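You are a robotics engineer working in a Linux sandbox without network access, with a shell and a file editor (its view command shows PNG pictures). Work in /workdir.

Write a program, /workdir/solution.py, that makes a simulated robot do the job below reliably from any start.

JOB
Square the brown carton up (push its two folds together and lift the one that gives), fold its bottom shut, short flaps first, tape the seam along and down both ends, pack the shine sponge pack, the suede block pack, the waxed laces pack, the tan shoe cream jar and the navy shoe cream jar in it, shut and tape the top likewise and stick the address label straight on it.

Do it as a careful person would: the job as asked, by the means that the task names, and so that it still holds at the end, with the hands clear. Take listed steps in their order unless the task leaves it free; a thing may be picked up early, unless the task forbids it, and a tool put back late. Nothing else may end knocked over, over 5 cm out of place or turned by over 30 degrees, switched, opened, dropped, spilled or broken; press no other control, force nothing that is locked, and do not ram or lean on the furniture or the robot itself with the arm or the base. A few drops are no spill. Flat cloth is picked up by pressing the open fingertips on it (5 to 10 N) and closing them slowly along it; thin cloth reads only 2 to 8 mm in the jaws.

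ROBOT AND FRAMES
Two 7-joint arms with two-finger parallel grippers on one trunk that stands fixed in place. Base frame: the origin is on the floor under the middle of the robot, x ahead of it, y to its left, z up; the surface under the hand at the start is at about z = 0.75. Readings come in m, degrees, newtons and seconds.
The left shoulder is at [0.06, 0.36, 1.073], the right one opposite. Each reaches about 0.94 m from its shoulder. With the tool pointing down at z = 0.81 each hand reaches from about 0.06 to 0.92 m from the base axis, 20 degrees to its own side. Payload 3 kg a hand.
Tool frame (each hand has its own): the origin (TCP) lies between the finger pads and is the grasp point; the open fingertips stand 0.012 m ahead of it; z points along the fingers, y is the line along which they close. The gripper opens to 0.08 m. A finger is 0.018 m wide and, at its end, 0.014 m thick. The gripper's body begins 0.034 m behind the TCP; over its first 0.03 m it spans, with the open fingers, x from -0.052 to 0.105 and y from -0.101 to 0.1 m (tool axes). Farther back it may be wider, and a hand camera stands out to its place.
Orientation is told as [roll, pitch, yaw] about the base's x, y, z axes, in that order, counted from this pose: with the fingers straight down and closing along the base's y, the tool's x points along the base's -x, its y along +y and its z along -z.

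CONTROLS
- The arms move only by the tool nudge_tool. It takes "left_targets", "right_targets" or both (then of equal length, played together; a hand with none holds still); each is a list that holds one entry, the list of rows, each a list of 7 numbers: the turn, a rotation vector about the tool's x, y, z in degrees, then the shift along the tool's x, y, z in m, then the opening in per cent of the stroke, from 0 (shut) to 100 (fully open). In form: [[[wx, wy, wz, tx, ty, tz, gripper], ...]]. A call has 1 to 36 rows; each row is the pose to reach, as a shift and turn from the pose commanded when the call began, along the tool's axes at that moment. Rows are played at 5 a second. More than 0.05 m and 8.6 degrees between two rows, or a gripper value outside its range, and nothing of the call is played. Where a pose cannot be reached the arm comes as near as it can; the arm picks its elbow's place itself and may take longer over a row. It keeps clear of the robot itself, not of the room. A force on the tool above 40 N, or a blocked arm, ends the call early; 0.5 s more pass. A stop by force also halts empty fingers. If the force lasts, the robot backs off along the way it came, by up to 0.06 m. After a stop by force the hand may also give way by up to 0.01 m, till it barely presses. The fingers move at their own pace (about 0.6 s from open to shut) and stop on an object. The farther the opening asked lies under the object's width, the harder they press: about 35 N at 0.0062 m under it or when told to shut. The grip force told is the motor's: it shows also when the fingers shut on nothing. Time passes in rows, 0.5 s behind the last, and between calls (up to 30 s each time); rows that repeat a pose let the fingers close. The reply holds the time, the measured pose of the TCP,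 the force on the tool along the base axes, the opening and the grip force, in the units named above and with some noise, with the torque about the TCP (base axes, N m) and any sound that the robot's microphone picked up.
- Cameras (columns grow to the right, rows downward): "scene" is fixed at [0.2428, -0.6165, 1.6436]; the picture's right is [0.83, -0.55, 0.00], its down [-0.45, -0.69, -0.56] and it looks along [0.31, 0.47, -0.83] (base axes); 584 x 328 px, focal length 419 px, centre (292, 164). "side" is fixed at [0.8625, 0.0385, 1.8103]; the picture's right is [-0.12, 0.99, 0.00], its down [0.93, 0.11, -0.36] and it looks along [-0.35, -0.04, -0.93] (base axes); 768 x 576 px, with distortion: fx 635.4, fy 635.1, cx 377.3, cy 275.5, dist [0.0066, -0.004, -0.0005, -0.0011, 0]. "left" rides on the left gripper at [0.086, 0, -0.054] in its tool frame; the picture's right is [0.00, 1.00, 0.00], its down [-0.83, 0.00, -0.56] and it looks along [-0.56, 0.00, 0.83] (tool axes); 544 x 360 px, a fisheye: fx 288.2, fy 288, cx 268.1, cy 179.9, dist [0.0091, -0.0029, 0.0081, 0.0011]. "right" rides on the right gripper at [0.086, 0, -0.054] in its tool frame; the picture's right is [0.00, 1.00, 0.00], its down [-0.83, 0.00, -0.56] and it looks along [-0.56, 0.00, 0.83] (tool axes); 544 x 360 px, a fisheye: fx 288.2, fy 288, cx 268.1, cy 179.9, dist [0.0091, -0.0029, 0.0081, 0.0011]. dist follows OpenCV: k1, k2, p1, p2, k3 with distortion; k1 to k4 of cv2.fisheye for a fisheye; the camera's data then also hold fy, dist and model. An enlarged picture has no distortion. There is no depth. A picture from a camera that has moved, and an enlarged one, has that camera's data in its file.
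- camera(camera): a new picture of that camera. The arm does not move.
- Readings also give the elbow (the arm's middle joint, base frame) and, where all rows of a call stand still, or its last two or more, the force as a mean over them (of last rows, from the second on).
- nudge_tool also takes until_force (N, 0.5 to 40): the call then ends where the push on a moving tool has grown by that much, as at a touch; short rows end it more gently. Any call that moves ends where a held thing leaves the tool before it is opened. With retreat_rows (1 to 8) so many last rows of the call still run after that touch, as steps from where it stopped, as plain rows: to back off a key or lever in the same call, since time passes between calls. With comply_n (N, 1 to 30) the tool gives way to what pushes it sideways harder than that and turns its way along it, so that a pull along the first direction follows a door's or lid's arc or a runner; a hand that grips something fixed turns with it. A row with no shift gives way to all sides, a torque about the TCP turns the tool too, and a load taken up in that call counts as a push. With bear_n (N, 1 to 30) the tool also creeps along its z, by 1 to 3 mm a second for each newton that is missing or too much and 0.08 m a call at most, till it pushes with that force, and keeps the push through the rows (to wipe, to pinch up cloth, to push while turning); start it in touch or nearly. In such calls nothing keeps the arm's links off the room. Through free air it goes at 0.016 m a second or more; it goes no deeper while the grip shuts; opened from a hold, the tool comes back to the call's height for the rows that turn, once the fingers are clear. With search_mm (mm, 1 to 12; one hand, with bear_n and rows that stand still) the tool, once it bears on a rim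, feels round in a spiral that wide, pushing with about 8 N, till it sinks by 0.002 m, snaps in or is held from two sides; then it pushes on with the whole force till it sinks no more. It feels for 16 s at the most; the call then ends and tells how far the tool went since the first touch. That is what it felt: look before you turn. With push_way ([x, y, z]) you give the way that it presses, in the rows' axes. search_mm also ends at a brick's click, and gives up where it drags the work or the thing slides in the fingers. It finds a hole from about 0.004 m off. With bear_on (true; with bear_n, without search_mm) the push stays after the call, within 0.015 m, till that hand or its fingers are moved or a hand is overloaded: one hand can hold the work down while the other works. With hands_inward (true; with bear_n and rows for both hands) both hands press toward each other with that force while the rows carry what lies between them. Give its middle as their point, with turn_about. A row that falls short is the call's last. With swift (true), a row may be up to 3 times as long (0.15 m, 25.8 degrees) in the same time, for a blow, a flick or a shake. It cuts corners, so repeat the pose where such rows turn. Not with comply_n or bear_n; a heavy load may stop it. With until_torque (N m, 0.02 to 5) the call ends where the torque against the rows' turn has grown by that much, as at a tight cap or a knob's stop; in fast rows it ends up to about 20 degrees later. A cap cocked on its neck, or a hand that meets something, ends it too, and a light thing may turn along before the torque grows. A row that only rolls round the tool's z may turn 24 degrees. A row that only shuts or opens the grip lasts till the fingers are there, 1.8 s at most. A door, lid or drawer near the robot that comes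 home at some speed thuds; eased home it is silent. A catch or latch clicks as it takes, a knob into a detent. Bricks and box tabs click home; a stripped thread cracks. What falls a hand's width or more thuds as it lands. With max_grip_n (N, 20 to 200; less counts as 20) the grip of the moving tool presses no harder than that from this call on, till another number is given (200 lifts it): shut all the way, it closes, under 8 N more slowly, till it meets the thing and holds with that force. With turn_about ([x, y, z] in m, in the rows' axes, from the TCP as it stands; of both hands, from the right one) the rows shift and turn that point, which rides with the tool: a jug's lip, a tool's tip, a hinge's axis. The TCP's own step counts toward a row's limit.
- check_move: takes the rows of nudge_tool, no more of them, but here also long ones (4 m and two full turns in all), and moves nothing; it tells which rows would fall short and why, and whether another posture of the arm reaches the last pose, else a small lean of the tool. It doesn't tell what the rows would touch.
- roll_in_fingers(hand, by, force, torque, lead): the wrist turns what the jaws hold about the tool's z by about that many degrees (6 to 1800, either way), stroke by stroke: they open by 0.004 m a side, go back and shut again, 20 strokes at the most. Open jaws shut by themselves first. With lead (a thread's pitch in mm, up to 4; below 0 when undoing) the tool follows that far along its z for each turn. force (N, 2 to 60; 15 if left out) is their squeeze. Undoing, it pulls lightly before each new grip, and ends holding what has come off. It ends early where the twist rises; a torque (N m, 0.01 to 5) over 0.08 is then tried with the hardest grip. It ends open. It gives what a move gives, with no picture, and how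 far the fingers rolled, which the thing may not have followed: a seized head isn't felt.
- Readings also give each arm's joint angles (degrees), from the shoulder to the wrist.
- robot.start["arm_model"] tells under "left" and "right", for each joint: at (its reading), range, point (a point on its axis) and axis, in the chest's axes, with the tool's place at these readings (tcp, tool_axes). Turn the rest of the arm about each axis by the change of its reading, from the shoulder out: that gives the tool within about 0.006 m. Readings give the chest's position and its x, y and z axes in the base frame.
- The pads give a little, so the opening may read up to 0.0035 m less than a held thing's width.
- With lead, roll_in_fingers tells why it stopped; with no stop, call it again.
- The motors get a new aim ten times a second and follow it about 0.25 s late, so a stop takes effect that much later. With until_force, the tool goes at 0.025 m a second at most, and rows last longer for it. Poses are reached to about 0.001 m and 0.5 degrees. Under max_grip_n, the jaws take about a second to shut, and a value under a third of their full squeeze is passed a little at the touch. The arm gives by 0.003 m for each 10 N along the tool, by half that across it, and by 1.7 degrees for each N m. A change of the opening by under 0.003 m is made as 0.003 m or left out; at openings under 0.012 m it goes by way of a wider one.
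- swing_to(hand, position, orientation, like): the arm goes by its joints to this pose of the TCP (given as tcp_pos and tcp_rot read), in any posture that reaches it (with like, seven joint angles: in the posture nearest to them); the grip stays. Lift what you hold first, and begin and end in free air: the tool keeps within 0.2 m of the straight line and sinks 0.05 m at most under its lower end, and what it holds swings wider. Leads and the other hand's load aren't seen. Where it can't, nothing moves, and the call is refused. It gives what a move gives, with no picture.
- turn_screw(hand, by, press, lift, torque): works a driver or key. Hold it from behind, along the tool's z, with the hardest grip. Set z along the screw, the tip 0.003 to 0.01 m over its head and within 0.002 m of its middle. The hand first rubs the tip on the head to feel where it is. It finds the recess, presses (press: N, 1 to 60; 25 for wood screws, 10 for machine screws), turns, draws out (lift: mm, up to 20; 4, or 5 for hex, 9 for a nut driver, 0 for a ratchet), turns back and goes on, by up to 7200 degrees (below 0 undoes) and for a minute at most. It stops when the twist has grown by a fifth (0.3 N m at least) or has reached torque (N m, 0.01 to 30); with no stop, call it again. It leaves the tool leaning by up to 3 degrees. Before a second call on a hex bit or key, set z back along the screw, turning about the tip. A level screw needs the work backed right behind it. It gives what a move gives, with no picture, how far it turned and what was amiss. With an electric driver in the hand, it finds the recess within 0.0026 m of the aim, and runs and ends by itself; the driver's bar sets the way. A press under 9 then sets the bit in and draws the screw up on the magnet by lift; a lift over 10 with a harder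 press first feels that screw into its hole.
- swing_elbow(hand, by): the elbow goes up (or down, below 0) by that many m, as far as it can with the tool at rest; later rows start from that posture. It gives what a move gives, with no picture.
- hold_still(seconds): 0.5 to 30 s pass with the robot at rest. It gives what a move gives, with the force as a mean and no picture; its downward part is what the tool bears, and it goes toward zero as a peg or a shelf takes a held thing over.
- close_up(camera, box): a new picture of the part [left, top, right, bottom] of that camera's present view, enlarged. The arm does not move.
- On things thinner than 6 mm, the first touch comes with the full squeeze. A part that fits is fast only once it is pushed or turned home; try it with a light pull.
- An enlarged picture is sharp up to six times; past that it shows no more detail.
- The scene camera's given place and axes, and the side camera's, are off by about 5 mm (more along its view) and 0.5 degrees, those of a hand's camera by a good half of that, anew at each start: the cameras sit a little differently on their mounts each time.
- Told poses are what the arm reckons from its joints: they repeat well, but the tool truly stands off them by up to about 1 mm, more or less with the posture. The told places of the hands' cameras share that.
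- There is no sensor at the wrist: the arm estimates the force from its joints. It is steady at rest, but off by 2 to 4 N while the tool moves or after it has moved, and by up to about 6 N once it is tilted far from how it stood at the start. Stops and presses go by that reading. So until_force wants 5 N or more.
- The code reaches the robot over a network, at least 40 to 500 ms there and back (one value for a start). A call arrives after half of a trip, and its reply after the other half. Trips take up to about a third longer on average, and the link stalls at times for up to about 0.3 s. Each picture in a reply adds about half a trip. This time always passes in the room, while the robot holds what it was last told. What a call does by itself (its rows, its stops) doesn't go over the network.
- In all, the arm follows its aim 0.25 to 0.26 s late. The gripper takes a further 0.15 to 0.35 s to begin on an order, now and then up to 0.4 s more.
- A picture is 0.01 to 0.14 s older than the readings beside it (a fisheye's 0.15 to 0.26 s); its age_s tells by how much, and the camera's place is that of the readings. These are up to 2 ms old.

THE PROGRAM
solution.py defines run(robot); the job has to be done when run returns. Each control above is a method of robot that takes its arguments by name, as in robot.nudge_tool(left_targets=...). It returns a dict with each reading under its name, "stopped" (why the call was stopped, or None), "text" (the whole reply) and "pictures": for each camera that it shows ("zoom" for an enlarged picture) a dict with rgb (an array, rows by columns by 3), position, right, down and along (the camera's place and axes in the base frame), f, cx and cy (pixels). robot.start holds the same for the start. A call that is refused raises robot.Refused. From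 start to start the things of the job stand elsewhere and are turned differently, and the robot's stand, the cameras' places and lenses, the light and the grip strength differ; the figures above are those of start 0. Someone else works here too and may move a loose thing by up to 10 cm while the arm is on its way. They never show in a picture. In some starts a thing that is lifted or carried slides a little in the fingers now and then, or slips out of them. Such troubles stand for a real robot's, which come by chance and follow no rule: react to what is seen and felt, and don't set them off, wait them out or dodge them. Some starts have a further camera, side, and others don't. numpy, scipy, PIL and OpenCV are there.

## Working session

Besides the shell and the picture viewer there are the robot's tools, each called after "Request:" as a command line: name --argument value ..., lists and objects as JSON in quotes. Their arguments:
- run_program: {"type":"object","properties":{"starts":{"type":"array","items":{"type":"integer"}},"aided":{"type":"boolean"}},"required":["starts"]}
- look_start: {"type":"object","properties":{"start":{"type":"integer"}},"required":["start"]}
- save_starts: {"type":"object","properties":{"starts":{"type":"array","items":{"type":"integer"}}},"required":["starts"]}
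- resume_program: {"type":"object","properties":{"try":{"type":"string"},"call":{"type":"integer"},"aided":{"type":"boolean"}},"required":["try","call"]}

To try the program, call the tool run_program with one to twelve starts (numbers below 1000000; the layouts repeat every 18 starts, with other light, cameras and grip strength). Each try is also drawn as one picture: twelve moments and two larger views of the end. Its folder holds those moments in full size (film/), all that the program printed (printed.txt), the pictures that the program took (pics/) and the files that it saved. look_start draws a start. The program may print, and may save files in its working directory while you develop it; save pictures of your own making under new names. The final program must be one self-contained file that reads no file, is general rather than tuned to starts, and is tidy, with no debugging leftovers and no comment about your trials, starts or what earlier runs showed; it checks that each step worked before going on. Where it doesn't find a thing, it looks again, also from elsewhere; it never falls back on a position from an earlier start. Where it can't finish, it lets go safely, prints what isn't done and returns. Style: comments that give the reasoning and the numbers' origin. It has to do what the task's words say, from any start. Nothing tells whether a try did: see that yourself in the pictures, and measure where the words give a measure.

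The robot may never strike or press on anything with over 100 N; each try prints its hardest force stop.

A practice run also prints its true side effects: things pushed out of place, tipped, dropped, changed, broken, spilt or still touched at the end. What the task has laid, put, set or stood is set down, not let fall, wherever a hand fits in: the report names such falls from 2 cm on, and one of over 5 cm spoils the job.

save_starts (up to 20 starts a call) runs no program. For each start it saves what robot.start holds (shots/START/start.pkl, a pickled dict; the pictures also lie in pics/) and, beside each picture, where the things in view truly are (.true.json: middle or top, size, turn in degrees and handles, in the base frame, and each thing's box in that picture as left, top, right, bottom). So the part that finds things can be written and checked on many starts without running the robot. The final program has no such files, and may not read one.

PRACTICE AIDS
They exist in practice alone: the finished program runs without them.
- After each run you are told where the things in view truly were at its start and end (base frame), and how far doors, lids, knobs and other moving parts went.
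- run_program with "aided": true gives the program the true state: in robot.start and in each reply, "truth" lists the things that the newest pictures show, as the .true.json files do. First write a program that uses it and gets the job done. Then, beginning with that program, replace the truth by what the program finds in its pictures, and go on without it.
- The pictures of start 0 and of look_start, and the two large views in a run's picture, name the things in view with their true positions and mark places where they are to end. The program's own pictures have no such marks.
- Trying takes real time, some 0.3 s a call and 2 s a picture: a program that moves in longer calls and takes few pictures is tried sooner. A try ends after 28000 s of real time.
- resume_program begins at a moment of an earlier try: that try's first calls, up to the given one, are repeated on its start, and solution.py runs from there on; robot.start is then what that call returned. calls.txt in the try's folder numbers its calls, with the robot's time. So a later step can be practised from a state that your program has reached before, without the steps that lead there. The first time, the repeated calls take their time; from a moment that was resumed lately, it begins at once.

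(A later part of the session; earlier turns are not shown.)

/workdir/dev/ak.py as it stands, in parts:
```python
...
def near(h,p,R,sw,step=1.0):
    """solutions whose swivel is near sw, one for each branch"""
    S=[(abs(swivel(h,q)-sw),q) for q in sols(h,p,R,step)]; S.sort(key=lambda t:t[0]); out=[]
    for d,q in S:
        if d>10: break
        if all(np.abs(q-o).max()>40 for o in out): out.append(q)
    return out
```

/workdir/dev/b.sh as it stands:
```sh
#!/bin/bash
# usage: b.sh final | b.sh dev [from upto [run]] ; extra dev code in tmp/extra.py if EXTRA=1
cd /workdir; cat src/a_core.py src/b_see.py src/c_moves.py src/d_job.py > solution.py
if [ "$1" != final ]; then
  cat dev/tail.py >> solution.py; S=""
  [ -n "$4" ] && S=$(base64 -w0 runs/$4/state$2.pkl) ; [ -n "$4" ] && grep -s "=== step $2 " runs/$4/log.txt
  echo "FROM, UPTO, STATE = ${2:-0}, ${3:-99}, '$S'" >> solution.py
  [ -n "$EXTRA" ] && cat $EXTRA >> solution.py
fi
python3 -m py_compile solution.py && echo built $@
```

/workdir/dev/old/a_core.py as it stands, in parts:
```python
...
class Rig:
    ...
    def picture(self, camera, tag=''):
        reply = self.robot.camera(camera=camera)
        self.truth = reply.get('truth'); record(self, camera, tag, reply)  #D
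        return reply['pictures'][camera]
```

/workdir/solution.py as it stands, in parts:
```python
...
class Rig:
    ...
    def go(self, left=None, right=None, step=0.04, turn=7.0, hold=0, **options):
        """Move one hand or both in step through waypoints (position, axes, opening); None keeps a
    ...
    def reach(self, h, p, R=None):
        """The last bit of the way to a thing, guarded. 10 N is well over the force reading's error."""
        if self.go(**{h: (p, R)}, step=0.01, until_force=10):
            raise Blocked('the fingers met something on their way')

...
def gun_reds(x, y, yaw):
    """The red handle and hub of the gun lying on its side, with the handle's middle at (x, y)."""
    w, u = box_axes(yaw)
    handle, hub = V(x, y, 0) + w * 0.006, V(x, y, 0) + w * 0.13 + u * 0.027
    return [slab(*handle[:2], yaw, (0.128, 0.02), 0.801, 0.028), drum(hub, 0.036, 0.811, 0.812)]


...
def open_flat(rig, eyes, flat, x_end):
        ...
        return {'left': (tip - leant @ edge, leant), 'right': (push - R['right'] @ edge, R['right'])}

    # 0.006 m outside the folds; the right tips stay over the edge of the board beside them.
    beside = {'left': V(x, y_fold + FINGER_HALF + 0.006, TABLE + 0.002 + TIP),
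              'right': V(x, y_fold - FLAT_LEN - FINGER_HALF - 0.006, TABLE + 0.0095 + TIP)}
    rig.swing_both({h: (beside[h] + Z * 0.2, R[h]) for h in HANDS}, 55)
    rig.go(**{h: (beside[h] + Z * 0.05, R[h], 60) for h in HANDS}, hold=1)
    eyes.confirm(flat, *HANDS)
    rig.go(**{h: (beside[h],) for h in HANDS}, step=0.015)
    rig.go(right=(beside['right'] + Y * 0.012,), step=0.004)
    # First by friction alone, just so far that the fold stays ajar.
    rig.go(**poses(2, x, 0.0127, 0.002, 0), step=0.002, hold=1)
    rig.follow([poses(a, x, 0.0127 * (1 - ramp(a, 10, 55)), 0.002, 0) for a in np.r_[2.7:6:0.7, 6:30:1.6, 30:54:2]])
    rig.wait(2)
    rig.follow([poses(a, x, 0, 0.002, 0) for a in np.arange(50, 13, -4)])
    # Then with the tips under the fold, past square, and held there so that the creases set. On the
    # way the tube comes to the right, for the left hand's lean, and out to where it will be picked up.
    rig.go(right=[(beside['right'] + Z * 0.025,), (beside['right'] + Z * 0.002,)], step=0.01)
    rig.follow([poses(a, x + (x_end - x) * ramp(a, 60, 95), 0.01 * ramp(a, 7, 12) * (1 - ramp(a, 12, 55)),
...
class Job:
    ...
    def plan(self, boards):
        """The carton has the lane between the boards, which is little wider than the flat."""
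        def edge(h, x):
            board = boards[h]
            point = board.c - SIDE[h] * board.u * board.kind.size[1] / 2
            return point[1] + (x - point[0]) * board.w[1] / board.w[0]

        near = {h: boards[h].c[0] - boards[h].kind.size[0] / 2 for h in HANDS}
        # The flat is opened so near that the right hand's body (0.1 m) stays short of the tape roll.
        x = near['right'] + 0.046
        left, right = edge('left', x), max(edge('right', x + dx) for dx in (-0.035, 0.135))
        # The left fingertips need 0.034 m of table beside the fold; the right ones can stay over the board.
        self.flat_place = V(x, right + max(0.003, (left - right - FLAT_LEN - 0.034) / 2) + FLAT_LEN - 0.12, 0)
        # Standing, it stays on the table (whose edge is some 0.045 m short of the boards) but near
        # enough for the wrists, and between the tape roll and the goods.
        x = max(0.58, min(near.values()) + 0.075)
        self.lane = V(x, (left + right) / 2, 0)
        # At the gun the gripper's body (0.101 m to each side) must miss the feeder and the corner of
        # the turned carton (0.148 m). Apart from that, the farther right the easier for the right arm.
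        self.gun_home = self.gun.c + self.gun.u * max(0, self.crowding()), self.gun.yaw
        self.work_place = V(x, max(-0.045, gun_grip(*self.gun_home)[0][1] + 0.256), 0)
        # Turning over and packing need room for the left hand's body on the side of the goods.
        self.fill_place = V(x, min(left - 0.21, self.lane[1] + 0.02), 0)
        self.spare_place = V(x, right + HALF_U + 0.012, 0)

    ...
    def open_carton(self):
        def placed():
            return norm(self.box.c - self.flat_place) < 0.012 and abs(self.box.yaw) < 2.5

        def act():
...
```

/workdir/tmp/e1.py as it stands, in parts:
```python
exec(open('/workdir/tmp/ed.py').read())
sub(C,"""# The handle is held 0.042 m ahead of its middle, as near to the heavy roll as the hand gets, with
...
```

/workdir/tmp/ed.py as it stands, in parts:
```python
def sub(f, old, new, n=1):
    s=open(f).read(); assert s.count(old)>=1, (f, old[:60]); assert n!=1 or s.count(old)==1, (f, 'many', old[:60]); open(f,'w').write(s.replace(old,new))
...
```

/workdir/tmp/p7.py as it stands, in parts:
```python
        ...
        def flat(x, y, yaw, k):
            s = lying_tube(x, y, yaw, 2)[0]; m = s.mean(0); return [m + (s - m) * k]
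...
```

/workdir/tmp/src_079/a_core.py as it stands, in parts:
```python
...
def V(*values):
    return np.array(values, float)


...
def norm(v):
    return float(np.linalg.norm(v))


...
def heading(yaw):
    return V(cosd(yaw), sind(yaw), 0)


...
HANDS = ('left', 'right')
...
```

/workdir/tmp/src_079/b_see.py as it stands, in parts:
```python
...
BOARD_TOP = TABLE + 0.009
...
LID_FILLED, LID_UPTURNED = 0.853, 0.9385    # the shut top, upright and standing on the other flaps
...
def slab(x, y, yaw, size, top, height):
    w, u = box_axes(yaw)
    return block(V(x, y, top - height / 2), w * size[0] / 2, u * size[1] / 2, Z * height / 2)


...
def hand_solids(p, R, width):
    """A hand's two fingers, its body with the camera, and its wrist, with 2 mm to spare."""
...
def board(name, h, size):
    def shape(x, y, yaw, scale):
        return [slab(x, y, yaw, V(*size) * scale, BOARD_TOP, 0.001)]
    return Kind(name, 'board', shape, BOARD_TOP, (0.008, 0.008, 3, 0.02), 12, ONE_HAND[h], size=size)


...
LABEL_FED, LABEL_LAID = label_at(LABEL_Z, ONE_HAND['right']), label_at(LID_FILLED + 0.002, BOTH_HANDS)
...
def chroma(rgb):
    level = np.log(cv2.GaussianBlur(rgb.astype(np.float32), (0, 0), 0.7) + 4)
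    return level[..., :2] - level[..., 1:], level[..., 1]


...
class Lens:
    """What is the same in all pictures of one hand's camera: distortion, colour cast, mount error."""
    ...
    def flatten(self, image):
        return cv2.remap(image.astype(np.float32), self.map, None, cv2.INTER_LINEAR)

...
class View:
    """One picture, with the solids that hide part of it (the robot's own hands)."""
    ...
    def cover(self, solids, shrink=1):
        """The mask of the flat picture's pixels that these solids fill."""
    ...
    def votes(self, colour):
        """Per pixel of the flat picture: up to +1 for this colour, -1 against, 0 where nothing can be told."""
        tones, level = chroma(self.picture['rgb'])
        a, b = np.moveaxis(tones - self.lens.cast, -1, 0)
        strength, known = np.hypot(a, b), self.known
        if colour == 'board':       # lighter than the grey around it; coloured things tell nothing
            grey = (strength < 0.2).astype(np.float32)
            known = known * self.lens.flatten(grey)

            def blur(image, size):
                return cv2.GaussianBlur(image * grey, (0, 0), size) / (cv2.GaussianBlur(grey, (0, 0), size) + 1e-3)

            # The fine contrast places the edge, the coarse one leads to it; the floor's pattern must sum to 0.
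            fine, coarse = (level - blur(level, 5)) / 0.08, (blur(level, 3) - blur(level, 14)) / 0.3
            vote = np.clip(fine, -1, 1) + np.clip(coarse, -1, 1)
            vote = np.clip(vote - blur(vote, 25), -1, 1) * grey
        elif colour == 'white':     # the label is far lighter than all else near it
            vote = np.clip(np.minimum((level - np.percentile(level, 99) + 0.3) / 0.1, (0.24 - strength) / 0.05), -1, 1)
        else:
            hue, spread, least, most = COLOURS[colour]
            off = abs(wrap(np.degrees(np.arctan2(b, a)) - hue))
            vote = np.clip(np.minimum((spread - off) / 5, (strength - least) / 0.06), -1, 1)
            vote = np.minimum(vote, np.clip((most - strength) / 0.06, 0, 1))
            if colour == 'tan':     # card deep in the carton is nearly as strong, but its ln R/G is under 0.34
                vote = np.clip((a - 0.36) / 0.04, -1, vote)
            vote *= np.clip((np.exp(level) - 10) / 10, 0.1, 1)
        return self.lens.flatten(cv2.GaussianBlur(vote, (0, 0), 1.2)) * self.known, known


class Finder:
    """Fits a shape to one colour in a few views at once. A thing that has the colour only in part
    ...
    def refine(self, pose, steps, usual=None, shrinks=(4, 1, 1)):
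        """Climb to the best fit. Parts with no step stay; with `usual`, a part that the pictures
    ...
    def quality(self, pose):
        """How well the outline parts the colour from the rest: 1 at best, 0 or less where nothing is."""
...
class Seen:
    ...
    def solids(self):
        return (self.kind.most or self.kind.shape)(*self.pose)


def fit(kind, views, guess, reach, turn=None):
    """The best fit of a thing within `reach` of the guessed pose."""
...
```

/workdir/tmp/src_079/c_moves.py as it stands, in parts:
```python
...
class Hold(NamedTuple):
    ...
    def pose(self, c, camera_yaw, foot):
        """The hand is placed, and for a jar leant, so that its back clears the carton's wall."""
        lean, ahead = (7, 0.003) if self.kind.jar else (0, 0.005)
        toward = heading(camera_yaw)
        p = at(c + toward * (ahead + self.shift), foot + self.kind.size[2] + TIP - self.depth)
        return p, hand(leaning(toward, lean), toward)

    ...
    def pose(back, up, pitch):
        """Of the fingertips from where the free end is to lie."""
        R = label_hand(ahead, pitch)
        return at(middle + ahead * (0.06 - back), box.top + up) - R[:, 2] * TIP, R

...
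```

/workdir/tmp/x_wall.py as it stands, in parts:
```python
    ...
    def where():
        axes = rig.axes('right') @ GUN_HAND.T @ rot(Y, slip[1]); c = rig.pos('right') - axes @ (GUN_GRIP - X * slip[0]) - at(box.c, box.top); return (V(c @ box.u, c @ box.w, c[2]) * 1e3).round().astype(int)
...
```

View /workdir/tmp/a.png

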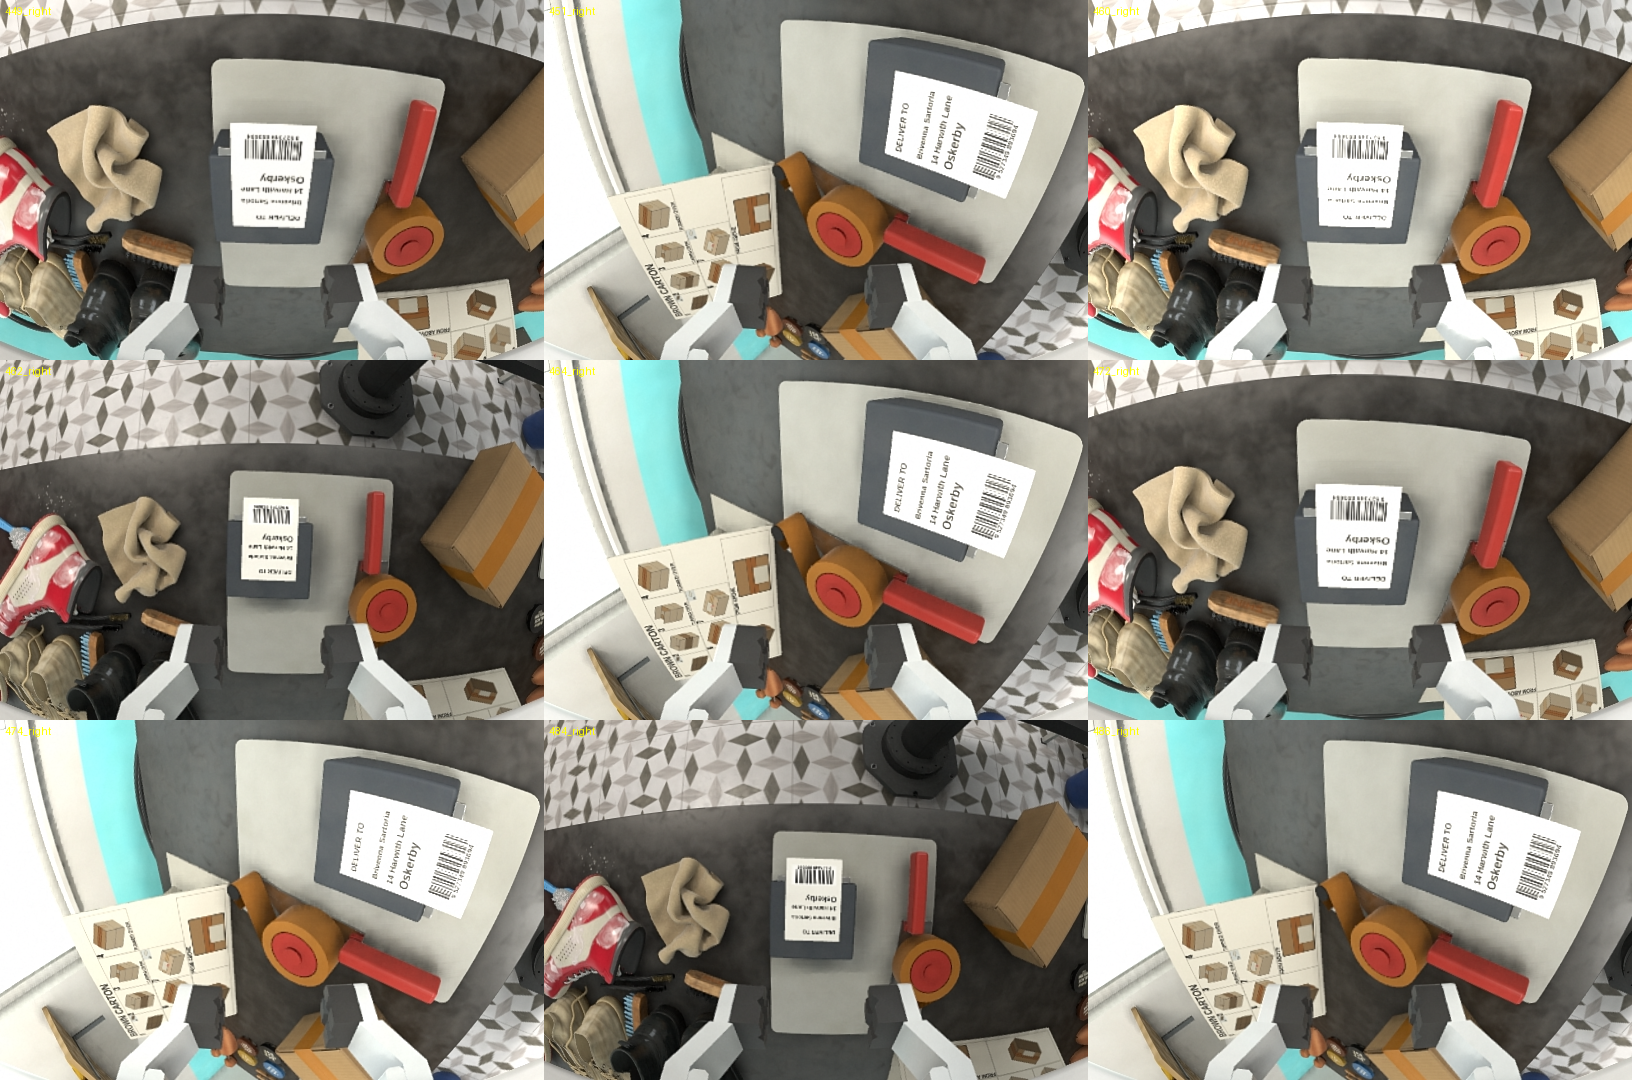

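```bash
cd /workdir; cat > tmp/lab.py <<'EOF'
import sys, glob, json, pickle, os
os.environ['OMP_NUM_THREADS']='1'
from PIL import Image
SRC=os.environ.get('SRC','/workdir/src')
for f in ('a_core', 'b_see', 'c_moves', 'd_job'): exec(compile(open(f'{SRC}/{f}.py').read(), f, 'exec'))
cv2.setNumThreads(1)
def load(f):
    P = json.load(open(f[:-3] + 'json')); P['rgb'] = np.array(Image.open(f).convert('RGB')); return P
def tool(P):
    A=np.column_stack([P[k] for k in ('right','down','along')]); C=np.column_stack([V(0,1,0),V(-0.83,0,-0.56),V(-0.56,0,0.83)])
    R=Rotation.from_matrix(A@np.linalg.inv(C)).as_matrix(); return V(*P['position'])-R@V(0.086,0,-0.054),R
def pics(RUN):
    D=pickle.load(open(f'/workdir/runs/{RUN}/flat.pkl','rb'))
    fs=[f for f in sorted(glob.glob(f'/workdir/runs/{RUN}/pics/*.png')) if '/000_' not in f]
    lenses={}
    for h in HANDS:
        lenses[h]=Lens(load([f for f in fs if h in f][0])); lenses[h].mount,lenses[h].cast=D['lenses'][h]
    def view(f, gain=1, width=0.036):
        P=load(f); h='left' if 'left' in f else 'right'
        if gain!=1: P['rgb']=np.clip(P['rgb']*gain,0,255).astype(np.uint8)
        return View(P,lenses[h],hand_solids(*tool(P),width)[:3])
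    right=[f for f in fs if 'right' in f]
    return D, view, dict(survey=right[1:5], find=fs[-8], confirm=fs[-7], gone=fs[-6], laid=fs[-4:-2], final=fs[-2:])
if __name__=='__main__':
  for RUN in sys.argv[1:]:
    D,view,F=pics(RUN); s=D['seen']
    label=fit(LABEL_FED,[view(f) for f in F['survey']],V(s[0]+0.05,s[1]-0.52,0),0.13)
    out=f'{RUN} q={label.quality:.2f} {label.pose.round(4)}'
    for k in ('find','confirm'):
        v=view(F[k]); lev=np.exp(chroma(v.picture['rgb'])[1])-4; flat=v.lens.flatten(lev)
        m=v.cover(label.solids())*v.known>0
        b=v.cover([slab(*(label.c-label.w*0.07+label.u*0.08)[:2],label.yaw,(0.03,0.03),BOARD_TOP,0)])*v.known>0
        fd=Finder([v],'white',label.kind.shape); p=fd.refine(label.pose,(0.008,0.008,3))
        out+=f' | {k} p99 {np.percentile(lev,99):.0f} lab {np.percentile(flat[m],70):.0f} brd {np.median(flat[b]):.0f} q {fd.quality(p):.2f} d {((p-label.pose)*V(1000,1000,1)).round(1)}'
    print(out,flush=True)
EOF
cd runs; (timeout 560 python3 ../tmp/lab.py $(ls -d 070_* | grep -v "15[45]") > ../tmp/f1.txt 2>&1 &  timeout 560 python3 ../tmp/lab.py $(ls -d 079_*) > ../tmp/f2.txt 2>&1; wait); cat ../tmp/f1.txt ../tmp/f2.txt
```

```text
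070_start146 q=0.75 [ 0.6597 -0.4077 -1.025 ] | find p99 243 lab 243 brd 145 q 0.75 d [-1.   0.1  0. ] | confirm p99 255 lab 255 brd 167 q 0.74 d [-1.5 -1.2  0.1]
070_start147 q=0.70 [ 0.59   -0.4779  0.1953] | find p99 247 lab 247 brd 162 q 0.75 d [-1.1  0.3  0. ] | confirm p99 249 lab 248 brd 167 q 0.74 d [-0.5 -1.   0.2]
070_start148 q=0.77 [ 0.5038 -0.4748  5.4881] | find p99 220 lab 219 brd 128 q 0.76 d [0.2 0.2 0.3] | confirm p99 213 lab 211 brd 130 q 0.75 d [-1.3 -0.1  0.4]
070_start149 q=0.75 [ 0.5072 -0.3987  1.4228] | find p99 210 lab 209 brd 126 q 0.75 d [ 0.9  0.4 -0. ] | confirm p99 208 lab 207 brd 127 q 0.74 d [-2.   0.9  0.1]
070_start150 q=0.75 [ 0.609  -0.4625 -1.2236] | find p99 212 lab 211 brd 128 q 0.74 d [-0.2  0.4  0.4] | confirm p99 219 lab 208 brd 127 q 0.74 d [-1.6  0.7  0.2]
070_start151 q=0.75 [ 0.6562 -0.5331  1.2543] | find p99 238 lab 237 brd 156 q 0.75 d [0.  0.8 0.3] | confirm p99 228 lab 227 brd 156 q 0.74 d [-1.4  0.2  0.4]
070_start152 q=0.74 [ 0.5786 -0.5123 -0.8588] | find p99 216 lab 216 brd 128 q 0.75 d [-1.   0.7  0.4] | confirm p99 224 lab 223 brd 137 q 0.75 d [-0.2 -0.6  0.3]
070_start153 q=0.61 [ 0.6093 -0.4558 -2.0173] | find p99 232 lab 233 brd 148 q 0.73 d [0.2 0.4 0.2] | confirm p99 255 lab 255 brd 201 q 0.49 d [-2.1 -0.6  0.6]
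070_start156 q=0.76 [ 0.6801 -0.5085 -1.6377] | find p99 254 lab 254 brd 165 q 0.75 d [-0.6  0.8  0.1] | confirm p99 224 lab 222 brd 144 q 0.74 d [-1.1  1.1  0.3]
070_start157 q=0.77 [ 0.6364 -0.5177  4.6464] | find p99 183 lab 182 brd 100 q 0.76 d [-0.7  0.4  0.1] | confirm p99 170 lab 166 brd 98 q 0.75 d [-0.9  0.1  0.2]
079_start158 q=0.76 [ 0.6828 -0.5076 -0.5468] | find p99 215 lab 215 brd 129 q 0.76 d [-0.5  0.3 -0. ] | confirm p99 230 lab 229 brd 144 q 0.75 d [-0.9  0.2 -0.1]
079_start159 q=0.76 [ 0.5845 -0.5075 -1.6552] | find p99 246 lab 245 brd 152 q 0.75 d [-0.8  0.4  0.1] | confirm p99 250 lab 244 brd 156 q 0.75 d [ 0.1 -0.3  0.3]
079_start160 q=0.75 [ 0.7227 -0.5642 -2.3988] | find p99 242 lab 242 brd 155 q 0.75 d [-1.3  0.6  0. ] | confirm p99 245 lab 242 brd 157 q 0.75 d [-1.6 -1.5  0.1]
079_start161 q=0.75 [ 0.6009 -0.5204  0.4192] | find p99 254 lab 254 brd 176 q 0.75 d [0.3 0.4 0.1] | confirm p99 255 lab 254 brd 184 q 0.70 d [-1.2  0.2  0.3]
079_start162 q=0.76 [ 0.5221 -0.4653  3.8632] | find p99 254 lab 254 brd 155 q 0.75 d [ 0.2  0.  -0.1] | confirm p99 255 lab 254 brd 166 q 0.74 d [-1.3 -0.   0. ]
079_start163 q=0.75 [ 0.5962 -0.584  -0.4378] | find p99 234 lab 233 brd 144 q 0.75 d [-0.6 -0.1  0.2] | confirm p99 217 lab 215 brd 137 q 0.75 d [ 0.1 -0.4  0.2]
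079_start164 q=0.74 [ 0.6612 -0.407  -1.0775] | find p99 201 lab 200 brd 126 q 0.74 d [-0.2  0.1  0.1] | confirm p99 188 lab 187 brd 114 q 0.73 d [-2.5  1.1 -0. ]
079_start165 q=0.74 [ 0.5894 -0.4767 -0.2887] | find p99 254 lab 253 brd 161 q 0.75 d [0.3 0.5 0.3] | confirm p99 249 lab 247 brd 164 q 0.74 d [-1.2  0.5  0.5]
079_start166 q=0.75 [ 0.5061 -0.4754  5.7573] | find p99 254 lab 254 brd 150 q 0.76 d [-0.1  0.2  0.2] | confirm p99 223 lab 221 brd 134 q 0.74 d [-2.9 -0.6  0.2]
079_start167 q=0.75 [ 0.5066 -0.4004  1.4635] | find p99 227 lab 226 brd 132 q 0.75 d [ 0.3  0.2 -0. ] | confirm p99 221 lab 220 brd 134 q 0.75 d [-1.8  1.2 -0.1]
079_start168 q=0.74 [ 0.608  -0.4641 -1.1423] | find p99 214 lab 213 brd 134 q 0.74 d [-0.2  0.7  0.1] | confirm p99 231 lab 230 brd 146 q 0.73 d [-2.5  0.6 -0.2]
079_start169 q=0.75 [ 0.6565 -0.5321  1.6981] | find p99 206 lab 205 brd 122 q 0.75 d [-0.7  0.3 -0.2] | confirm p99 199 lab 191 brd 124 q 0.75 d [-0.6 -0.2 -0. ]
```

```bash
cd /workdir; cat tmp/ed.py; python3 - <<'EOF'
exec(open('/workdir/tmp/ed.py').read())
sub(B,"""        elif colour == 'white':     # the label is far lighter than all else near it
            vote = np.clip(np.minimum((level - np.percentile(level, 99) + 0.3) / 0.1, (0.24 - strength) / 0.05), -1, 1)
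""","""        elif colour == 'white':
            # The label is the lightest thing in view, 1.5 times as light as the board. If it is burnt
            # out (over 250), the board can come much nearer to it, and the bar is raised around it.
            burnt = cv2.dilate(cv2.GaussianBlur(level, (0, 0), 2), np.ones((81, 81))) > math.log(250 + 4)
            bar = np.where(burnt, math.log(220 + 4), np.percentile(level, 99) - 0.3)
            vote = np.clip(np.minimum((level - bar) / 0.1, (0.24 - strength) / 0.05), -1, 1)
""")
EOF
cat > tmp/lab2.py <<'EOF'
__name__='x'
exec(open('/workdir/tmp/lab.py').read())
RUN='070_start153'; D,view,F=pics(RUN); s=D['seen']
label=fit(LABEL_FED,[view(f) for f in F['survey']],V(s[0]+0.05,s[1]-0.52,0),0.13); print('survey',round(label.quality,2),label.pose.round(4))
f=lambda n:f'/workdir/runs/{RUN}/pics/{n}_right.png'
for finds,c in (((449,),451),((460,462),464),((472,),474),((482,484),486)):
  for g in (1,1.1):
    a=fit(LABEL_FED,[view(f(n),g) for n in finds[:1]],label.pose,0.13)
    fd=Finder([view(f(c),g)],'white',LABEL_FED.shape); p=fd.refine(a.pose,(0.008,0.008,3))
    print(finds,g,round(a.quality,2),((a.pose-label.pose)*V(1000,1000,1)).round(1),'confirm',round(fd.quality(p),2),((p-label.pose)*V(1000,1000,1)).round(1))
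EOF
SRC=/workdir/tmp/src_079 python3 tmp/lab2.py; python3 tmp/lab2.py
```

```text
def sub(f, old, new, n=1):
    s=open(f).read(); assert s.count(old)>=1, (f, old[:60]); assert n!=1 or s.count(old)==1, (f, 'many', old[:60]); open(f,'w').write(s.replace(old,new))
def cut(f, a, b, new):
    s=open(f).read(); i=s.index(a); j=s.index(b,i); open(f,'w').write(s[:i]+new+s[j:])
A,B,C,D=[f'/workdir/src/{x}.py' for x in ('a_core','b_see','c_moves','d_job')]
survey 0.61 [ 0.6093 -0.4558 -2.0173]
(449,) 1 0.75 [ 0.5  0.4 -0.1] confirm 0.35 [-17.6  -0.9   1.1]
(449,) 1.1 0.71 [ 0.1  0.2 -0.1] confirm 0.34 [-26.2  -1.1   1.8]
(460, 462) 1 0.31 [-54.7   1.    2.2] confirm 0.34 [-25.   -0.1   1.1]
(460, 462) 1.1 0.31 [-54.5   1.5   0.5] confirm 0.34 [-26.2  -0.2   0.3]
(472,) 1 0.74 [0.3 0.1 0.3] confirm 0.33 [-25.8  -1.4   2.4]
(472,) 1.1 0.66 [-0.3  0.1  0.4] confirm 0.31 [-25.8  -1.4   2.7]
(482, 484) 1 0.25 [-74.   21.6  91.1] confirm 0.25 [-45.8 -14.2  85.8]
(482, 484) 1.1 0.32 [-55.1   2.2   0.2] confirm 0.3 [-25.4  -1.4   3.2]
survey 0.71 [ 0.6101 -0.4559 -2.0318]
(449,) 1 0.74 [0.1 0.3 0.2] confirm 0.72 [-0.6 -0.9  0.4]
(449,) 1.1 0.74 [0.  0.3 0.1] confirm 0.61 [-1.2 -0.8  0.1]
(460, 462) 1 0.74 [-0.4  0.6  0.2] confirm 0.71 [-0.7 -0.4  0.2]
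(460, 462) 1.1 0.68 [-0.7  0.6  0.3] confirm 0.6 [-1.4 -0.4  0.4]
(472,) 1 0.74 [0.1 0.1 0.1] confirm 0.62 [-1.2 -0.8  0.4]
(472,) 1.1 0.74 [-0.3  0.1  0.2] confirm 0.32 [-24.6  -0.6   1.9]
(482, 484) 1 0.74 [-0.1  0.5  0.3] confirm 0.73 [-0.6 -0.5  0.2]
(482, 484) 1.1 0.68 [-0.7  0.6  0.3] confirm 0.64 [-0.9 -0.6  0.2]
```

```bash
cd /workdir; sed -i 's/math.log(220 + 4), np.percentile/math.log(232 + 4), np.percentile/' src/b_see.py; python3 tmp/lab2.py | cut -c1-100
cat > tmp/lab3.py <<'EOF'
import sys
RUNS=sys.argv[1:]
__name__='x'
exec(open('/workdir/tmp/lab.py').read())
for RUN in RUNS:
    D,view,F=pics(RUN); s=D['seen']
    label=fit(LABEL_FED,[view(f) for f in F['survey']],V(s[0]+0.05,s[1]-0.52,0),0.13)
    out=f'{RUN[-3:]} s {label.quality:.2f}'
    P=[load(f) for f in F['final']]
    mid=np.mean([V(*p['position'])+V(*p['along'])*(LID_FILLED+0.02-p['position'][2])/p['along'][2] for p in P],0)
    for g in (0.75,1,1.2):
        a=fit(LABEL_FED,[view(F['find'],g)],label.pose,0.13)
        fd=Finder([view(F['confirm'],g)],'white',label.kind.shape); p=fd.refine(a.pose,(0.008,0.008,3))
        gone=Finder([view(F['gone'],g,0)],'white',label.kind.shape).quality(label.pose)
        laid=fit(LABEL_LAID,[view(f,g,0.02) for f in F['final']],np.r_[(mid-heading(50)*0.04)[:2],140],0.03)
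        out+=f' | x{g} find {a.quality:.2f} {norm(a.c-label.c)*1000:.0f} conf {fd.quality(p):.2f} {norm(p[:2]-label.pose[:2])*1000:.0f} gone {gone:.2f} laid {laid.quality:.2f} {laid.yaw:.0f}'
    print(out,flush=True)
EOF
cd runs; (timeout 550 python3 ../tmp/lab3.py $(ls -d 070_* | grep -v "15[45]") > ../tmp/f1.txt 2>&1 &  timeout 550 python3 ../tmp/lab3.py $(ls -d 079_*) > ../tmp/f2.txt 2>&1; wait); cat ../tmp/f1.txt ../tmp/f2.txt
```

```text
survey 0.7 [ 0.6103 -0.4558 -2.1921]
(449,) 1 0.68 [0.  0.4 0.5] confirm 0.7 [-0.9 -0.9  0.4]
(449,) 1.1 0.7 [0.  0.4 0.5] confirm 0.65 [-1.  -0.7  0.3]
(460, 462) 1 0.71 [-0.5  0.5  0.3] confirm 0.7 [-0.9 -0.5  0.4]
(460, 462) 1.1 0.7 [-0.8  0.6  0.4] confirm 0.63 [-1.3 -0.5  0.4]
(472,) 1 0.69 [-0.1  0.1  0.3] confirm 0.65 [-1.  -0.7  0.5]
(472,) 1.1 0.71 [-0.2  0.2  0.3] confirm 0.54 [-1.9 -0.8  0.6]
(482, 484) 1 0.71 [-0.1  0.6  0.4] confirm 0.7 [-0.6 -0.5  0.4]
(482, 484) 1.1 0.7 [-0.4  0.6  0.4] confirm 0.66 [-1.1 -0.4  0.4]
146 s 0.75 | x0.75 find 0.75 1 conf 0.74 2 gone -0.01 laid 0.76 139 | x1 find 0.75 1 conf 0.69 1 gone -0.01 laid 0.76 139 | x1.2 find 0.71 1 conf 0.71 2 gone -0.01 laid 0.65 140
147 s 0.66 | x0.75 find 0.75 2 conf 0.73 1 gone -0.01 laid 0.77 140 | x1 find 0.69 1 conf 0.60 1 gone -0.01 laid 0.65 140 | x1.2 find 0.70 1 conf 0.70 1 gone -0.01 laid 0.68 140
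148 s 0.77 | x0.75 find 0.76 0 conf 0.75 1 gone 0.00 laid 0.76 140 | x1 find 0.76 0 conf 0.75 1 gone 0.00 laid 0.76 140 | x1.2 find 0.69 1 conf 0.62 1 gone 0.00 laid 0.68 140
149 s 0.75 | x0.75 find 0.75 1 conf 0.75 2 gone -0.00 laid 0.77 141 | x1 find 0.75 1 conf 0.75 2 gone -0.00 laid 0.67 140 | x1.2 find 0.62 1 conf 0.67 2 gone -0.00 laid 0.65 141
150 s 0.75 | x0.75 find 0.74 1 conf 0.74 2 gone 0.00 laid 0.76 140 | x1 find 0.74 1 conf 0.74 2 gone 0.00 laid 0.68 140 | x1.2 find 0.62 1 conf 0.58 2 gone 0.00 laid 0.73 140
151 s 0.73 | x0.75 find 0.75 1 conf 0.74 2 gone -0.02 laid 0.75 139 | x1 find 0.75 1 conf 0.74 2 gone -0.02 laid 0.75 139 | x1.2 find 0.70 1 conf 0.69 1 gone -0.02 laid 0.66 139
152 s 0.72 | x0.75 find 0.75 1 conf 0.75 1 gone 0.00 laid 0.75 139 | x1 find 0.75 1 conf 0.75 1 gone 0.00 laid 0.70 139 | x1.2 find 0.67 1 conf 0.69 1 gone 0.00 laid 0.67 139
153 s 0.70 | x0.75 find 0.73 1 conf 0.48 3 gone -0.01 laid 0.76 139 | x1 find 0.73 1 conf 0.70 1 gone -0.01 laid 0.61 139 | x1.2 find 0.67 0 conf 0.55 2 gone 0.00 laid 0.70 139
156 s 0.69 | x0.75 find 0.75 1 conf 0.74 2 gone -0.01 laid 0.75 139 | x1 find 0.66 1 conf 0.74 2 gone -0.01 laid 0.74 139 | x1.2 find 0.71 1 conf 0.70 1 gone -0.01 laid 0.68 139
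157 s 0.77 | x0.75 find 0.76 1 conf 0.75 1 gone 0.00 laid 0.75 139 | x1 find 0.76 1 conf 0.75 1 gone 0.00 laid 0.75 139 | x1.2 find 0.76 1 conf 0.75 1 gone 0.00 laid 0.65 140
158 s 0.76 | x0.75 find 0.76 0 conf 0.75 1 gone -0.00 laid 0.75 139 | x1 find 0.76 0 conf 0.75 1 gone 0.00 laid 0.75 139 | x1.2 find 0.67 1 conf 0.68 1 gone 0.00 laid 0.66 139
159 s 0.76 | x0.75 find 0.75 1 conf 0.75 0 gone 0.00 laid 0.77 140 | x1 find 0.69 1 conf 0.69 1 gone 0.00 laid 0.77 140 | x1.2 find 0.70 1 conf 0.70 0 gone -0.02 laid 0.64 139
160 s 0.75 | x0.75 find 0.75 1 conf 0.75 2 gone -0.00 laid 0.75 139 | x1 find 0.75 1 conf 0.75 2 gone -0.00 laid 0.63 139 | x1.2 find 0.70 1 conf 0.70 2 gone -0.00 laid 0.65 139
161 s 0.71 | x0.75 find 0.75 0 conf 0.70 2 gone -0.02 laid 0.77 140 | x1 find 0.68 0 conf 0.67 2 gone -0.02 laid 0.77 140 | x1.2 find 0.71 1 conf 0.69 2 gone -0.02 laid 0.63 141
162 s 0.68 | x0.75 find 0.75 0 conf 0.74 2 gone 0.00 laid 0.76 140 | x1 find 0.68 0 conf 0.68 2 gone 0.00 laid 0.69 140 | x1.2 find 0.71 0 conf 0.71 2 gone -0.02 laid 0.67 140
163 s 0.75 | x0.75 find 0.75 1 conf 0.75 0 gone 0.00 laid 0.76 140 | x1 find 0.75 1 conf 0.75 0 gone 0.00 laid 0.68 140 | x1.2 find 0.69 0 conf 0.66 0 gone -0.01 laid 0.65 140
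164 s 0.74 | x0.75 find 0.74 0 conf 0.73 3 gone -0.00 laid 0.76 140 | x1 find 0.74 0 conf 0.73 3 gone -0.00 laid 0.76 139 | x1.2 find 0.69 1 conf 0.73 3 gone -0.00 laid 0.67 139
165 s 0.66 | x0.75 find 0.75 1 conf 0.74 2 gone -0.01 laid 0.77 140 | x1 find 0.65 1 conf 0.65 2 gone -0.01 laid 0.58 139 | x1.2 find 0.71 1 conf 0.71 2 gone -0.01 laid 0.70 140
166 s 0.70 | x0.75 find 0.76 0 conf 0.75 3 gone 0.00 laid 0.76 140 | x1 find 0.69 0 conf 0.75 3 gone 0.00 laid 0.76 140 | x1.2 find 0.72 0 conf 0.70 3 gone 0.00 laid 0.66 141
167 s 0.73 | x0.75 find 0.75 1 conf 0.75 2 gone -0.00 laid 0.76 140 | x1 find 0.75 1 conf 0.75 2 gone 0.00 laid 0.76 140 | x1.2 find 0.70 1 conf 0.68 2 gone 0.00 laid 0.69 141
168 s 0.71 | x0.75 find 0.74 1 conf 0.73 3 gone 0.00 laid 0.74 140 | x1 find 0.74 1 conf 0.73 3 gone 0.00 laid 0.74 140 | x1.2 find 0.68 1 conf 0.70 3 gone 0.00 laid 0.60 140
169 s 0.75 | x0.75 find 0.75 1 conf 0.75 1 gone 0.00 laid 0.72 139 | x1 find 0.75 1 conf 0.74 1 gone 0.00 laid 0.72 139 | x1.2 find 0.67 1 conf 0.74 1 gone 0.00 laid 0.72 139
```

```bash
cd /workdir; python3 - <<'EOF'
exec(open('/workdir/tmp/ed.py').read())
sub(D,"""        # The flat is opened so near that the right hand's body (0.1 m) stays short of the tape roll.
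        x = near['right'] + 0.046
""","""        # The flat is opened so near that the right hand's body (0.101 m) stays 0.012 m short of the
        # tape roll (0.057 m in radius), but not so near that it could tip over the table's edge.
        roll = gun_reds(*self.gun.pose)[1].mean(0)
        x = np.clip(roll[0] - 0.17, near['right'] + 0.03, near['right'] + 0.046)
""")
sub(D,"""            return norm(self.box.c - self.flat_place) < 0.012 and abs(self.box.yaw) < 2.5
""","""            off = abs(self.box.c - self.flat_place)
            return off[0] < 0.007 and off[1] < 0.012 and abs(self.box.yaw) < 2.5
""")
sub(C,"""    rig.go(**{h: (beside[h],) for h in HANDS}, step=0.015)
    rig.go(right=(beside['right'] + Y * 0.012,), step=0.004)
""","""    for h in HANDS:
        rig.reach(h, beside[h])
    rig.go(right=(beside['right'] + Y * 0.012,), step=0.004)
""")
EOF
dev/b.sh final; awk 'length>120' solution.py | head; timeout 550 python3 dev/dry2.py all 2>&1 | sed -E 's/look>slide_flat: [rl] swing sinks -0.[0-9]+;//g'
```

```text
built final
 0 t=927 n=398 y=-0.040   tape: r limit j2 1; turn_over: r hits gun 0.003; carry_open: l limit j7 2 
 1 t=929 n=399 y=-0.045   tape: r limit j2 0.500; carry_open: l limit j7 2 
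 2 t=924 n=398 y=0.017   tape: r limit j2 2 
 3 t=924 n=397 y=-0.045   tape: r limit j2 2; carry_open: l limit j7 2 
 4 t=928 n=398 y=-0.045   tape: r limit j2 1; turn_over: r hits gun 0.003; carry_open: l limit j7 2 
 5 t=923 n=396 y=0.026   tape: r limit j2 0.698; turn_over: r hits gun 0.001; take_label: r limit j5 2 
 6 t=923 n=397 y=-0.038   tape: r limit j2 2; carry_open: l limit j7 2 
 7 t=926 n=398 y=-0.045   tape: r limit j2 2; carry_open: l limit j7 2 
 8 t=929 n=398 y=-0.045   tape: r limit j2 2; carry_open: l limit j7 2 
 9 t=924 n=397 y=-0.032   tape: r limit j2 2; carry_open: l limit j7 3 
10 t=926 n=398 y=-0.045   tape: r limit j2 1; turn_over: r hits gun 0.003; carry_open: l limit j7 2 
11 t=924 n=397 y=0.017   tape: r limit j2 2 
12 t=925 n=397 y=-0.045   tape: r limit j2 0.500; tape: r limit j5 0.561 
13 t=927 n=398 y=-0.045   tape: r limit j2 1; carry_open: l limit j7 2 
14 t=925 n=397 y=-0.045   tape: r limit j2 0.500; tape: r limit j5 0.689 
15 t=927 n=398 y=-0.045   tape: r limit j2 2; carry_open: l limit j7 2 
16 t=922 n=397 y=-0.045   tape: r limit j2 0.500; tape: r limit j5 0.500 
17 t=925 n=398 y=-0.045   tape: r limit j2 2; carry_open: l limit j7 2 
```

```bash
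cd /workdir; sed -n 1,75p dev/dry.py | cut -c1-260
```

```text
"""Kinematic stand-in for the robot: min-norm local IK, clearances against a box model of the table's things."""
import sys, json, glob, math, pickle, numpy as np
sys.path.insert(0, '/workdir/dev')
import ak
from scipy.spatial.transform import Rotation as Rot
DOWN = np.diag([-1., 1, -1])
def frames(h, q):
    r = np.radians(q) * ak.SG[h]; S = ak.SH[h]; A = np.zeros((7, 3)); P = np.zeros((7, 3))
    R = np.eye(3); A[0] = R[:, 2]; R = R @ ak.Rz(r[0]); A[1] = R[:, 1]; R = R @ ak.Ry(r[1]); A[2] = R[:, 2]; R = R @ ak.Rz(r[2]); P[:3] = S
    E = S + R @ ak.UA; P[3] = E; A[3] = R[:, 1]; R = R @ ak.Ry(r[3]); W = E + R @ ak.FA; P[4] = P[5] = W
    A[4] = R[:, 2]; R = R @ ak.Rz(r[4]); A[5] = R[:, 1]; R5 = R; R = R @ ak.Ry(r[5]); p = W + R @ ak.HA; P[6] = p; A[6] = R[:, 2]
    return p, R @ ak.Rz(r[6]), P, A * ak.SG[h][:, None], R5
def logm(M):
    v = np.array([M[2, 1] - M[1, 2], M[0, 2] - M[2, 0], M[1, 0] - M[0, 1]]) / 2; s = np.linalg.norm(v)
    return v if s < 1e-9 else v / s * math.atan2(s, (np.trace(M) - 1) / 2)
def ik(h, p, R, q, it=25):
    lo, hi = ak.LIM[h][:, 0] + 0.5, ak.LIM[h][:, 1] - 0.5; q = q.copy()
    for _ in range(it):
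        pp, RR, P, A, _ = frames(h, q); er = np.r_[p - pp, 0.3 * logm(R @ RR.T)]
        if np.linalg.norm(er) < 3e-4: break
        J = np.vstack([np.cross(A, pp - P).T, 0.3 * A.T])
        for _ in range(3):
            dq = np.degrees(J.T @ np.linalg.solve(J @ J.T + 2e-4 * np.eye(6), er))
            bad = ((q <= lo + 1e-9) & (dq < 0)) | ((q >= hi - 1e-9) & (dq > 0))
            if not bad.any(): break
            J[:, bad] = 0
        q = np.clip(q + dq * min(1, 12 / (np.abs(dq).max() + 1e-12)), lo, hi)
    return q, np.linalg.norm(er)
def grid(xs, ys, zs): return np.array([(x, y, z) for x in xs for y in ys for z in zs], float)
BODY = np.vstack([grid((-.02, .02), np.linspace(-.1, .1, 9), (-.034,)), grid((-.032, .032), np.linspace(-.1, .1, 7), (-.06, -.1)),
                  grid((.075, .106), (-.02, .02), (-.048, -.078)), grid((-.052,), (-.03, .03), (-.04, -.077)),
                  [(.044 * math.cos(a), .044 * math.sin(a), z) for a in np.arange(0, 6.28, 0.785) for z in (-.11, -.15, -.19)]])
def hand_pts(g): 
    w = g * 0.0004
    return np.vstack([BODY, grid((-.009, .009), (-w - .014, w + .014), (.012,)), grid((-.009, .009), (-w - .02, w + .02), (-.02,))])
def spheres(h, q):
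    p, R, P, A, R5 = frames(h, q); S, E, W = P[0], P[3], P[4]; top = p - R[:, 2] * 0.2071
    return np.array([np.r_[S + (E - S) * k, .07] for k in (0.3, .65, 1)] + [np.r_[E + (W - E) * k, .062] for k in (.25, .5, .75)] + [np.r_[W, .058], np.r_[top, .052], np.r_[top - R[:, 2] * .04, .052]])
def things(s):
    T = {}
    for f in glob.glob(f'/workdir/shots/{s}/pics/*.true.json'):
        for t in json.load(open(f))['things']: T[t['name']] = t
    if 'order board' not in T:
        c = T['shine sponge pack']['centre']; T['order board'] = dict(centre=[c[0] - .057, c[1] + .041, .754], yaw=T['shine sponge pack']['yaw'] + 3)
    return T
def obstacles(T):
    L = T['address label']; a = L['yaw'] + 90; f = np.array([math.cos(math.radians(a)), math.sin(math.radians(a)), 0]); e = np.array([-f[1], f[0], 0])
    H = np.array(L['centre']) - .019 * f + .14 * e; H[2] = 0; up = lambda z: np.array([0, 0, z])
    O = {'feeder': (H + .045 * f - .14 * e + up(.796), (.06, .06, .0385), a), 'gun': (H + .16 * f + .018 * e + up(.788), (.085, .062, .029), a), 'handle': (H + up(.78), (.06, .016, .02), a),
         'leaflet': (np.array([H[0] + .42, H[1] + .17, .84]), (.08, .2, .09), 0), 'table': (np.array([H[0] - .135 + .5, 0, .7]), (.5, 1, .05), 0)}
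    for n, t in T.items():
        if 'pack' in n or 'jar' in n: O[n.split()[0]] = (np.array(t['centre']), np.array(t['size']) / 2, t['yaw'])
    return O
def box_dist(pts, box):
    c, half, yaw = box; d = np.abs((pts - c) @ ak.Rz(math.radians(yaw))) - half
    return np.linalg.norm(np.maximum(d, 0), axis=1) + np.minimum(d.max(1), 0)
class Dry:
    fore = 0.09
    class Refused(Exception): pass
    def __init__(s, layout, verbose=0):
        st = pickle.load(open(f'/workdir/shots/{layout}/start.pkl', 'rb')); s.T = things(layout); s.O = obstacles(s.T); s.verbose = verbose
        s.q = {h: np.array(st[h + '_joint angles'], float) for h in ('left', 'right')}; s.g = {h: 100. for h in s.q}; s.t = 0; s.n = 0
        s.cmd = {h: frames(h, s.q[h])[:2] for h in s.q}; s.start = s.reply(); s.notes = []; s.ignore = set(); s.tag = ''; s.held = {}
    def reply(s, stopped=None):
        r = dict(stopped=stopped, text='', time=round(s.t, 1))
        for h, q in s.q.items():
            p, R = frames(h, q)[:2]
            r.update({h + '_tcp_pos': p.tolist(), h + '_tcp_rot': Rot.from_matrix(R @ DOWN.T).as_euler('xyz', degrees=True).tolist(), h + '_ft_force': [0, 0, 0], h + '_torque': [0, 0, 0],
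                      h + '_grip_width': round(s.g[h] * .0008, 4), h + '_grip_force': 0, h + '_elbow': frames(h, q)[2][3].tolist(), h + '_joint angles': q.tolist()})
        return r
    def note(s, key, value):
        s.notes.append((s.n, key, value))
    def check(s, moved):
        pts = {}; sp = {h: spheres(h, s.q[h]) for h in s.q}
        for h in s.q:
```

```bash
cd /workdir; sed -n 75,100p dev/dry.py | cut -c1-240; sed -n 1,9p dev/dry2.py | cut -c1-240; sed -n 59,70p dev/dry2.py | cut -c1-200
```

```text
        for h in s.q:
            p, R = frames(h, s.q[h])[:2]; pts[h] = p + np.vstack([hand_pts(s.g[h])] + ([s.held[h]] if h in s.held else [])) @ R.T
        for h in moved:
            m = ak.margin(h, s.q[h])
            if m < 3: s.note(h[0] + ' limit j%d' % (1 + np.argmin(np.minimum(s.q[h] - ak.LIM[h][:, 0], ak.LIM[h][:, 1] - s.q[h]))), m)
            for n, B in s.O.items():
                if n in s.ignore: continue
                d = min(box_dist(pts[h] if n != 'table' else pts[h][:len(BODY)], B).min(), (box_dist(sp[h][:, :3], B) - sp[h][:, 3]).min())
                if d < 0.006: s.note(h[0] + ' hits ' + n, d)
        a, b = sp['left'], sp['right']
        d = min((np.linalg.norm(a[:, None, :3] - b[None, :, :3], axis=2) - a[:, None, 3] - b[None, :, 3]).min(), np.linalg.norm(pts['left'][:, None] - pts['right'][None], axis=2).min() - .005,
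                (np.linalg.norm(pts['left'][:, None] - b[None, :, :3], axis=2) - b[None, :, 3]).min(), (np.linalg.norm(pts['right'][:, None] - a[None, :, :3], axis=2) - a[None, :, 3]).min())
        if d < 0.02: s.note('arms', d)
        d = min((np.linalg.norm(pts['left'][:, None] - b[None, 3:7, :3], axis=2) - b[None, 3:7, 3]).min(), (np.linalg.norm(pts['right'][:, None] - a[None, 3:7, :3], axis=2) - a[None, 3:7, 3]).min(),
                (np.linalg.norm(a[:, None, :3] - b[None, 3:7, :3], axis=2) - a[:, None, 3] - b[None, 3:7, 3]).min(), (np.linalg.norm(b[:, None, :3] - a[None, 3:7, :3], axis=2) - b[:, None, 3] - a[None, 3:7, 3]).min())
        if d < s.fore: s.note('forearm', d)
    def nudge_tool(s, left_targets=None, right_targets=None, **kw):
        s.n += 1; rows = {h: r[0] for h, r in (('left', left_targets), ('right', right_targets)) if r}; base = dict(s.cmd); err = {h: 0 for h in rows}
        n = len(next(iter(rows.values()))); assert n <= 36
        for i in range(n):
            for h, r in rows.items():
                p0, R0 = base[h]; p = p0 + R0 @ r[i][3:6]; R = R0 @ Rot.from_rotvec(np.radians(r[i][:3])).as_matrix()
                assert np.linalg.norm(p - s.cmd[h][0]) <= 0.0501 and np.degrees(np.linalg.norm(logm(R @ s.cmd[h][1].T))) <= 8.61, 'row too long'
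                q, e = ik(h, p, R, s.q[h]); jump = np.abs(q - s.q[h]).max()
                if jump > 30: s.note(h[0] + ' fast', -jump)
                s.q[h] = q; s.cmd[h] = (p, R); s.g[h] = r[i][6]; err[h] = max(err[h], e)
"""Dry run of the final program with the perception stubbed."""
import sys, os, math, numpy as np; sys.path.insert(0, '/workdir/dev')
from dry import *
def one(s):
    ns = {}
    for f in ('a_core', 'b_see', 'c_moves', 'd_job'): exec(compile(open(f'/workdir/src/{f}.py').read(), f, 'exec'), ns)
    exec(open('/workdir/dev/t_truth.py').read(), ns)
    r = Dry(s); r.fore = 0.06; T = r.T; V, heading, Seen = ns['V'], ns['heading'], ns['Seen']; tags = []
    c, yaw = ns['true_flat'](T); handle, gyaw, _, _ = ns['true_scene'](T); L = T['address label']; O = T['order board']
if __name__ == '__main__':
    from multiprocessing import Pool
    layouts = range(18) if sys.argv[1] == 'all' else [int(v) for v in sys.argv[1].split(',')]
    with Pool(2) as pool:
        for line in pool.imap(one, layouts): print(line, flush=True)
```

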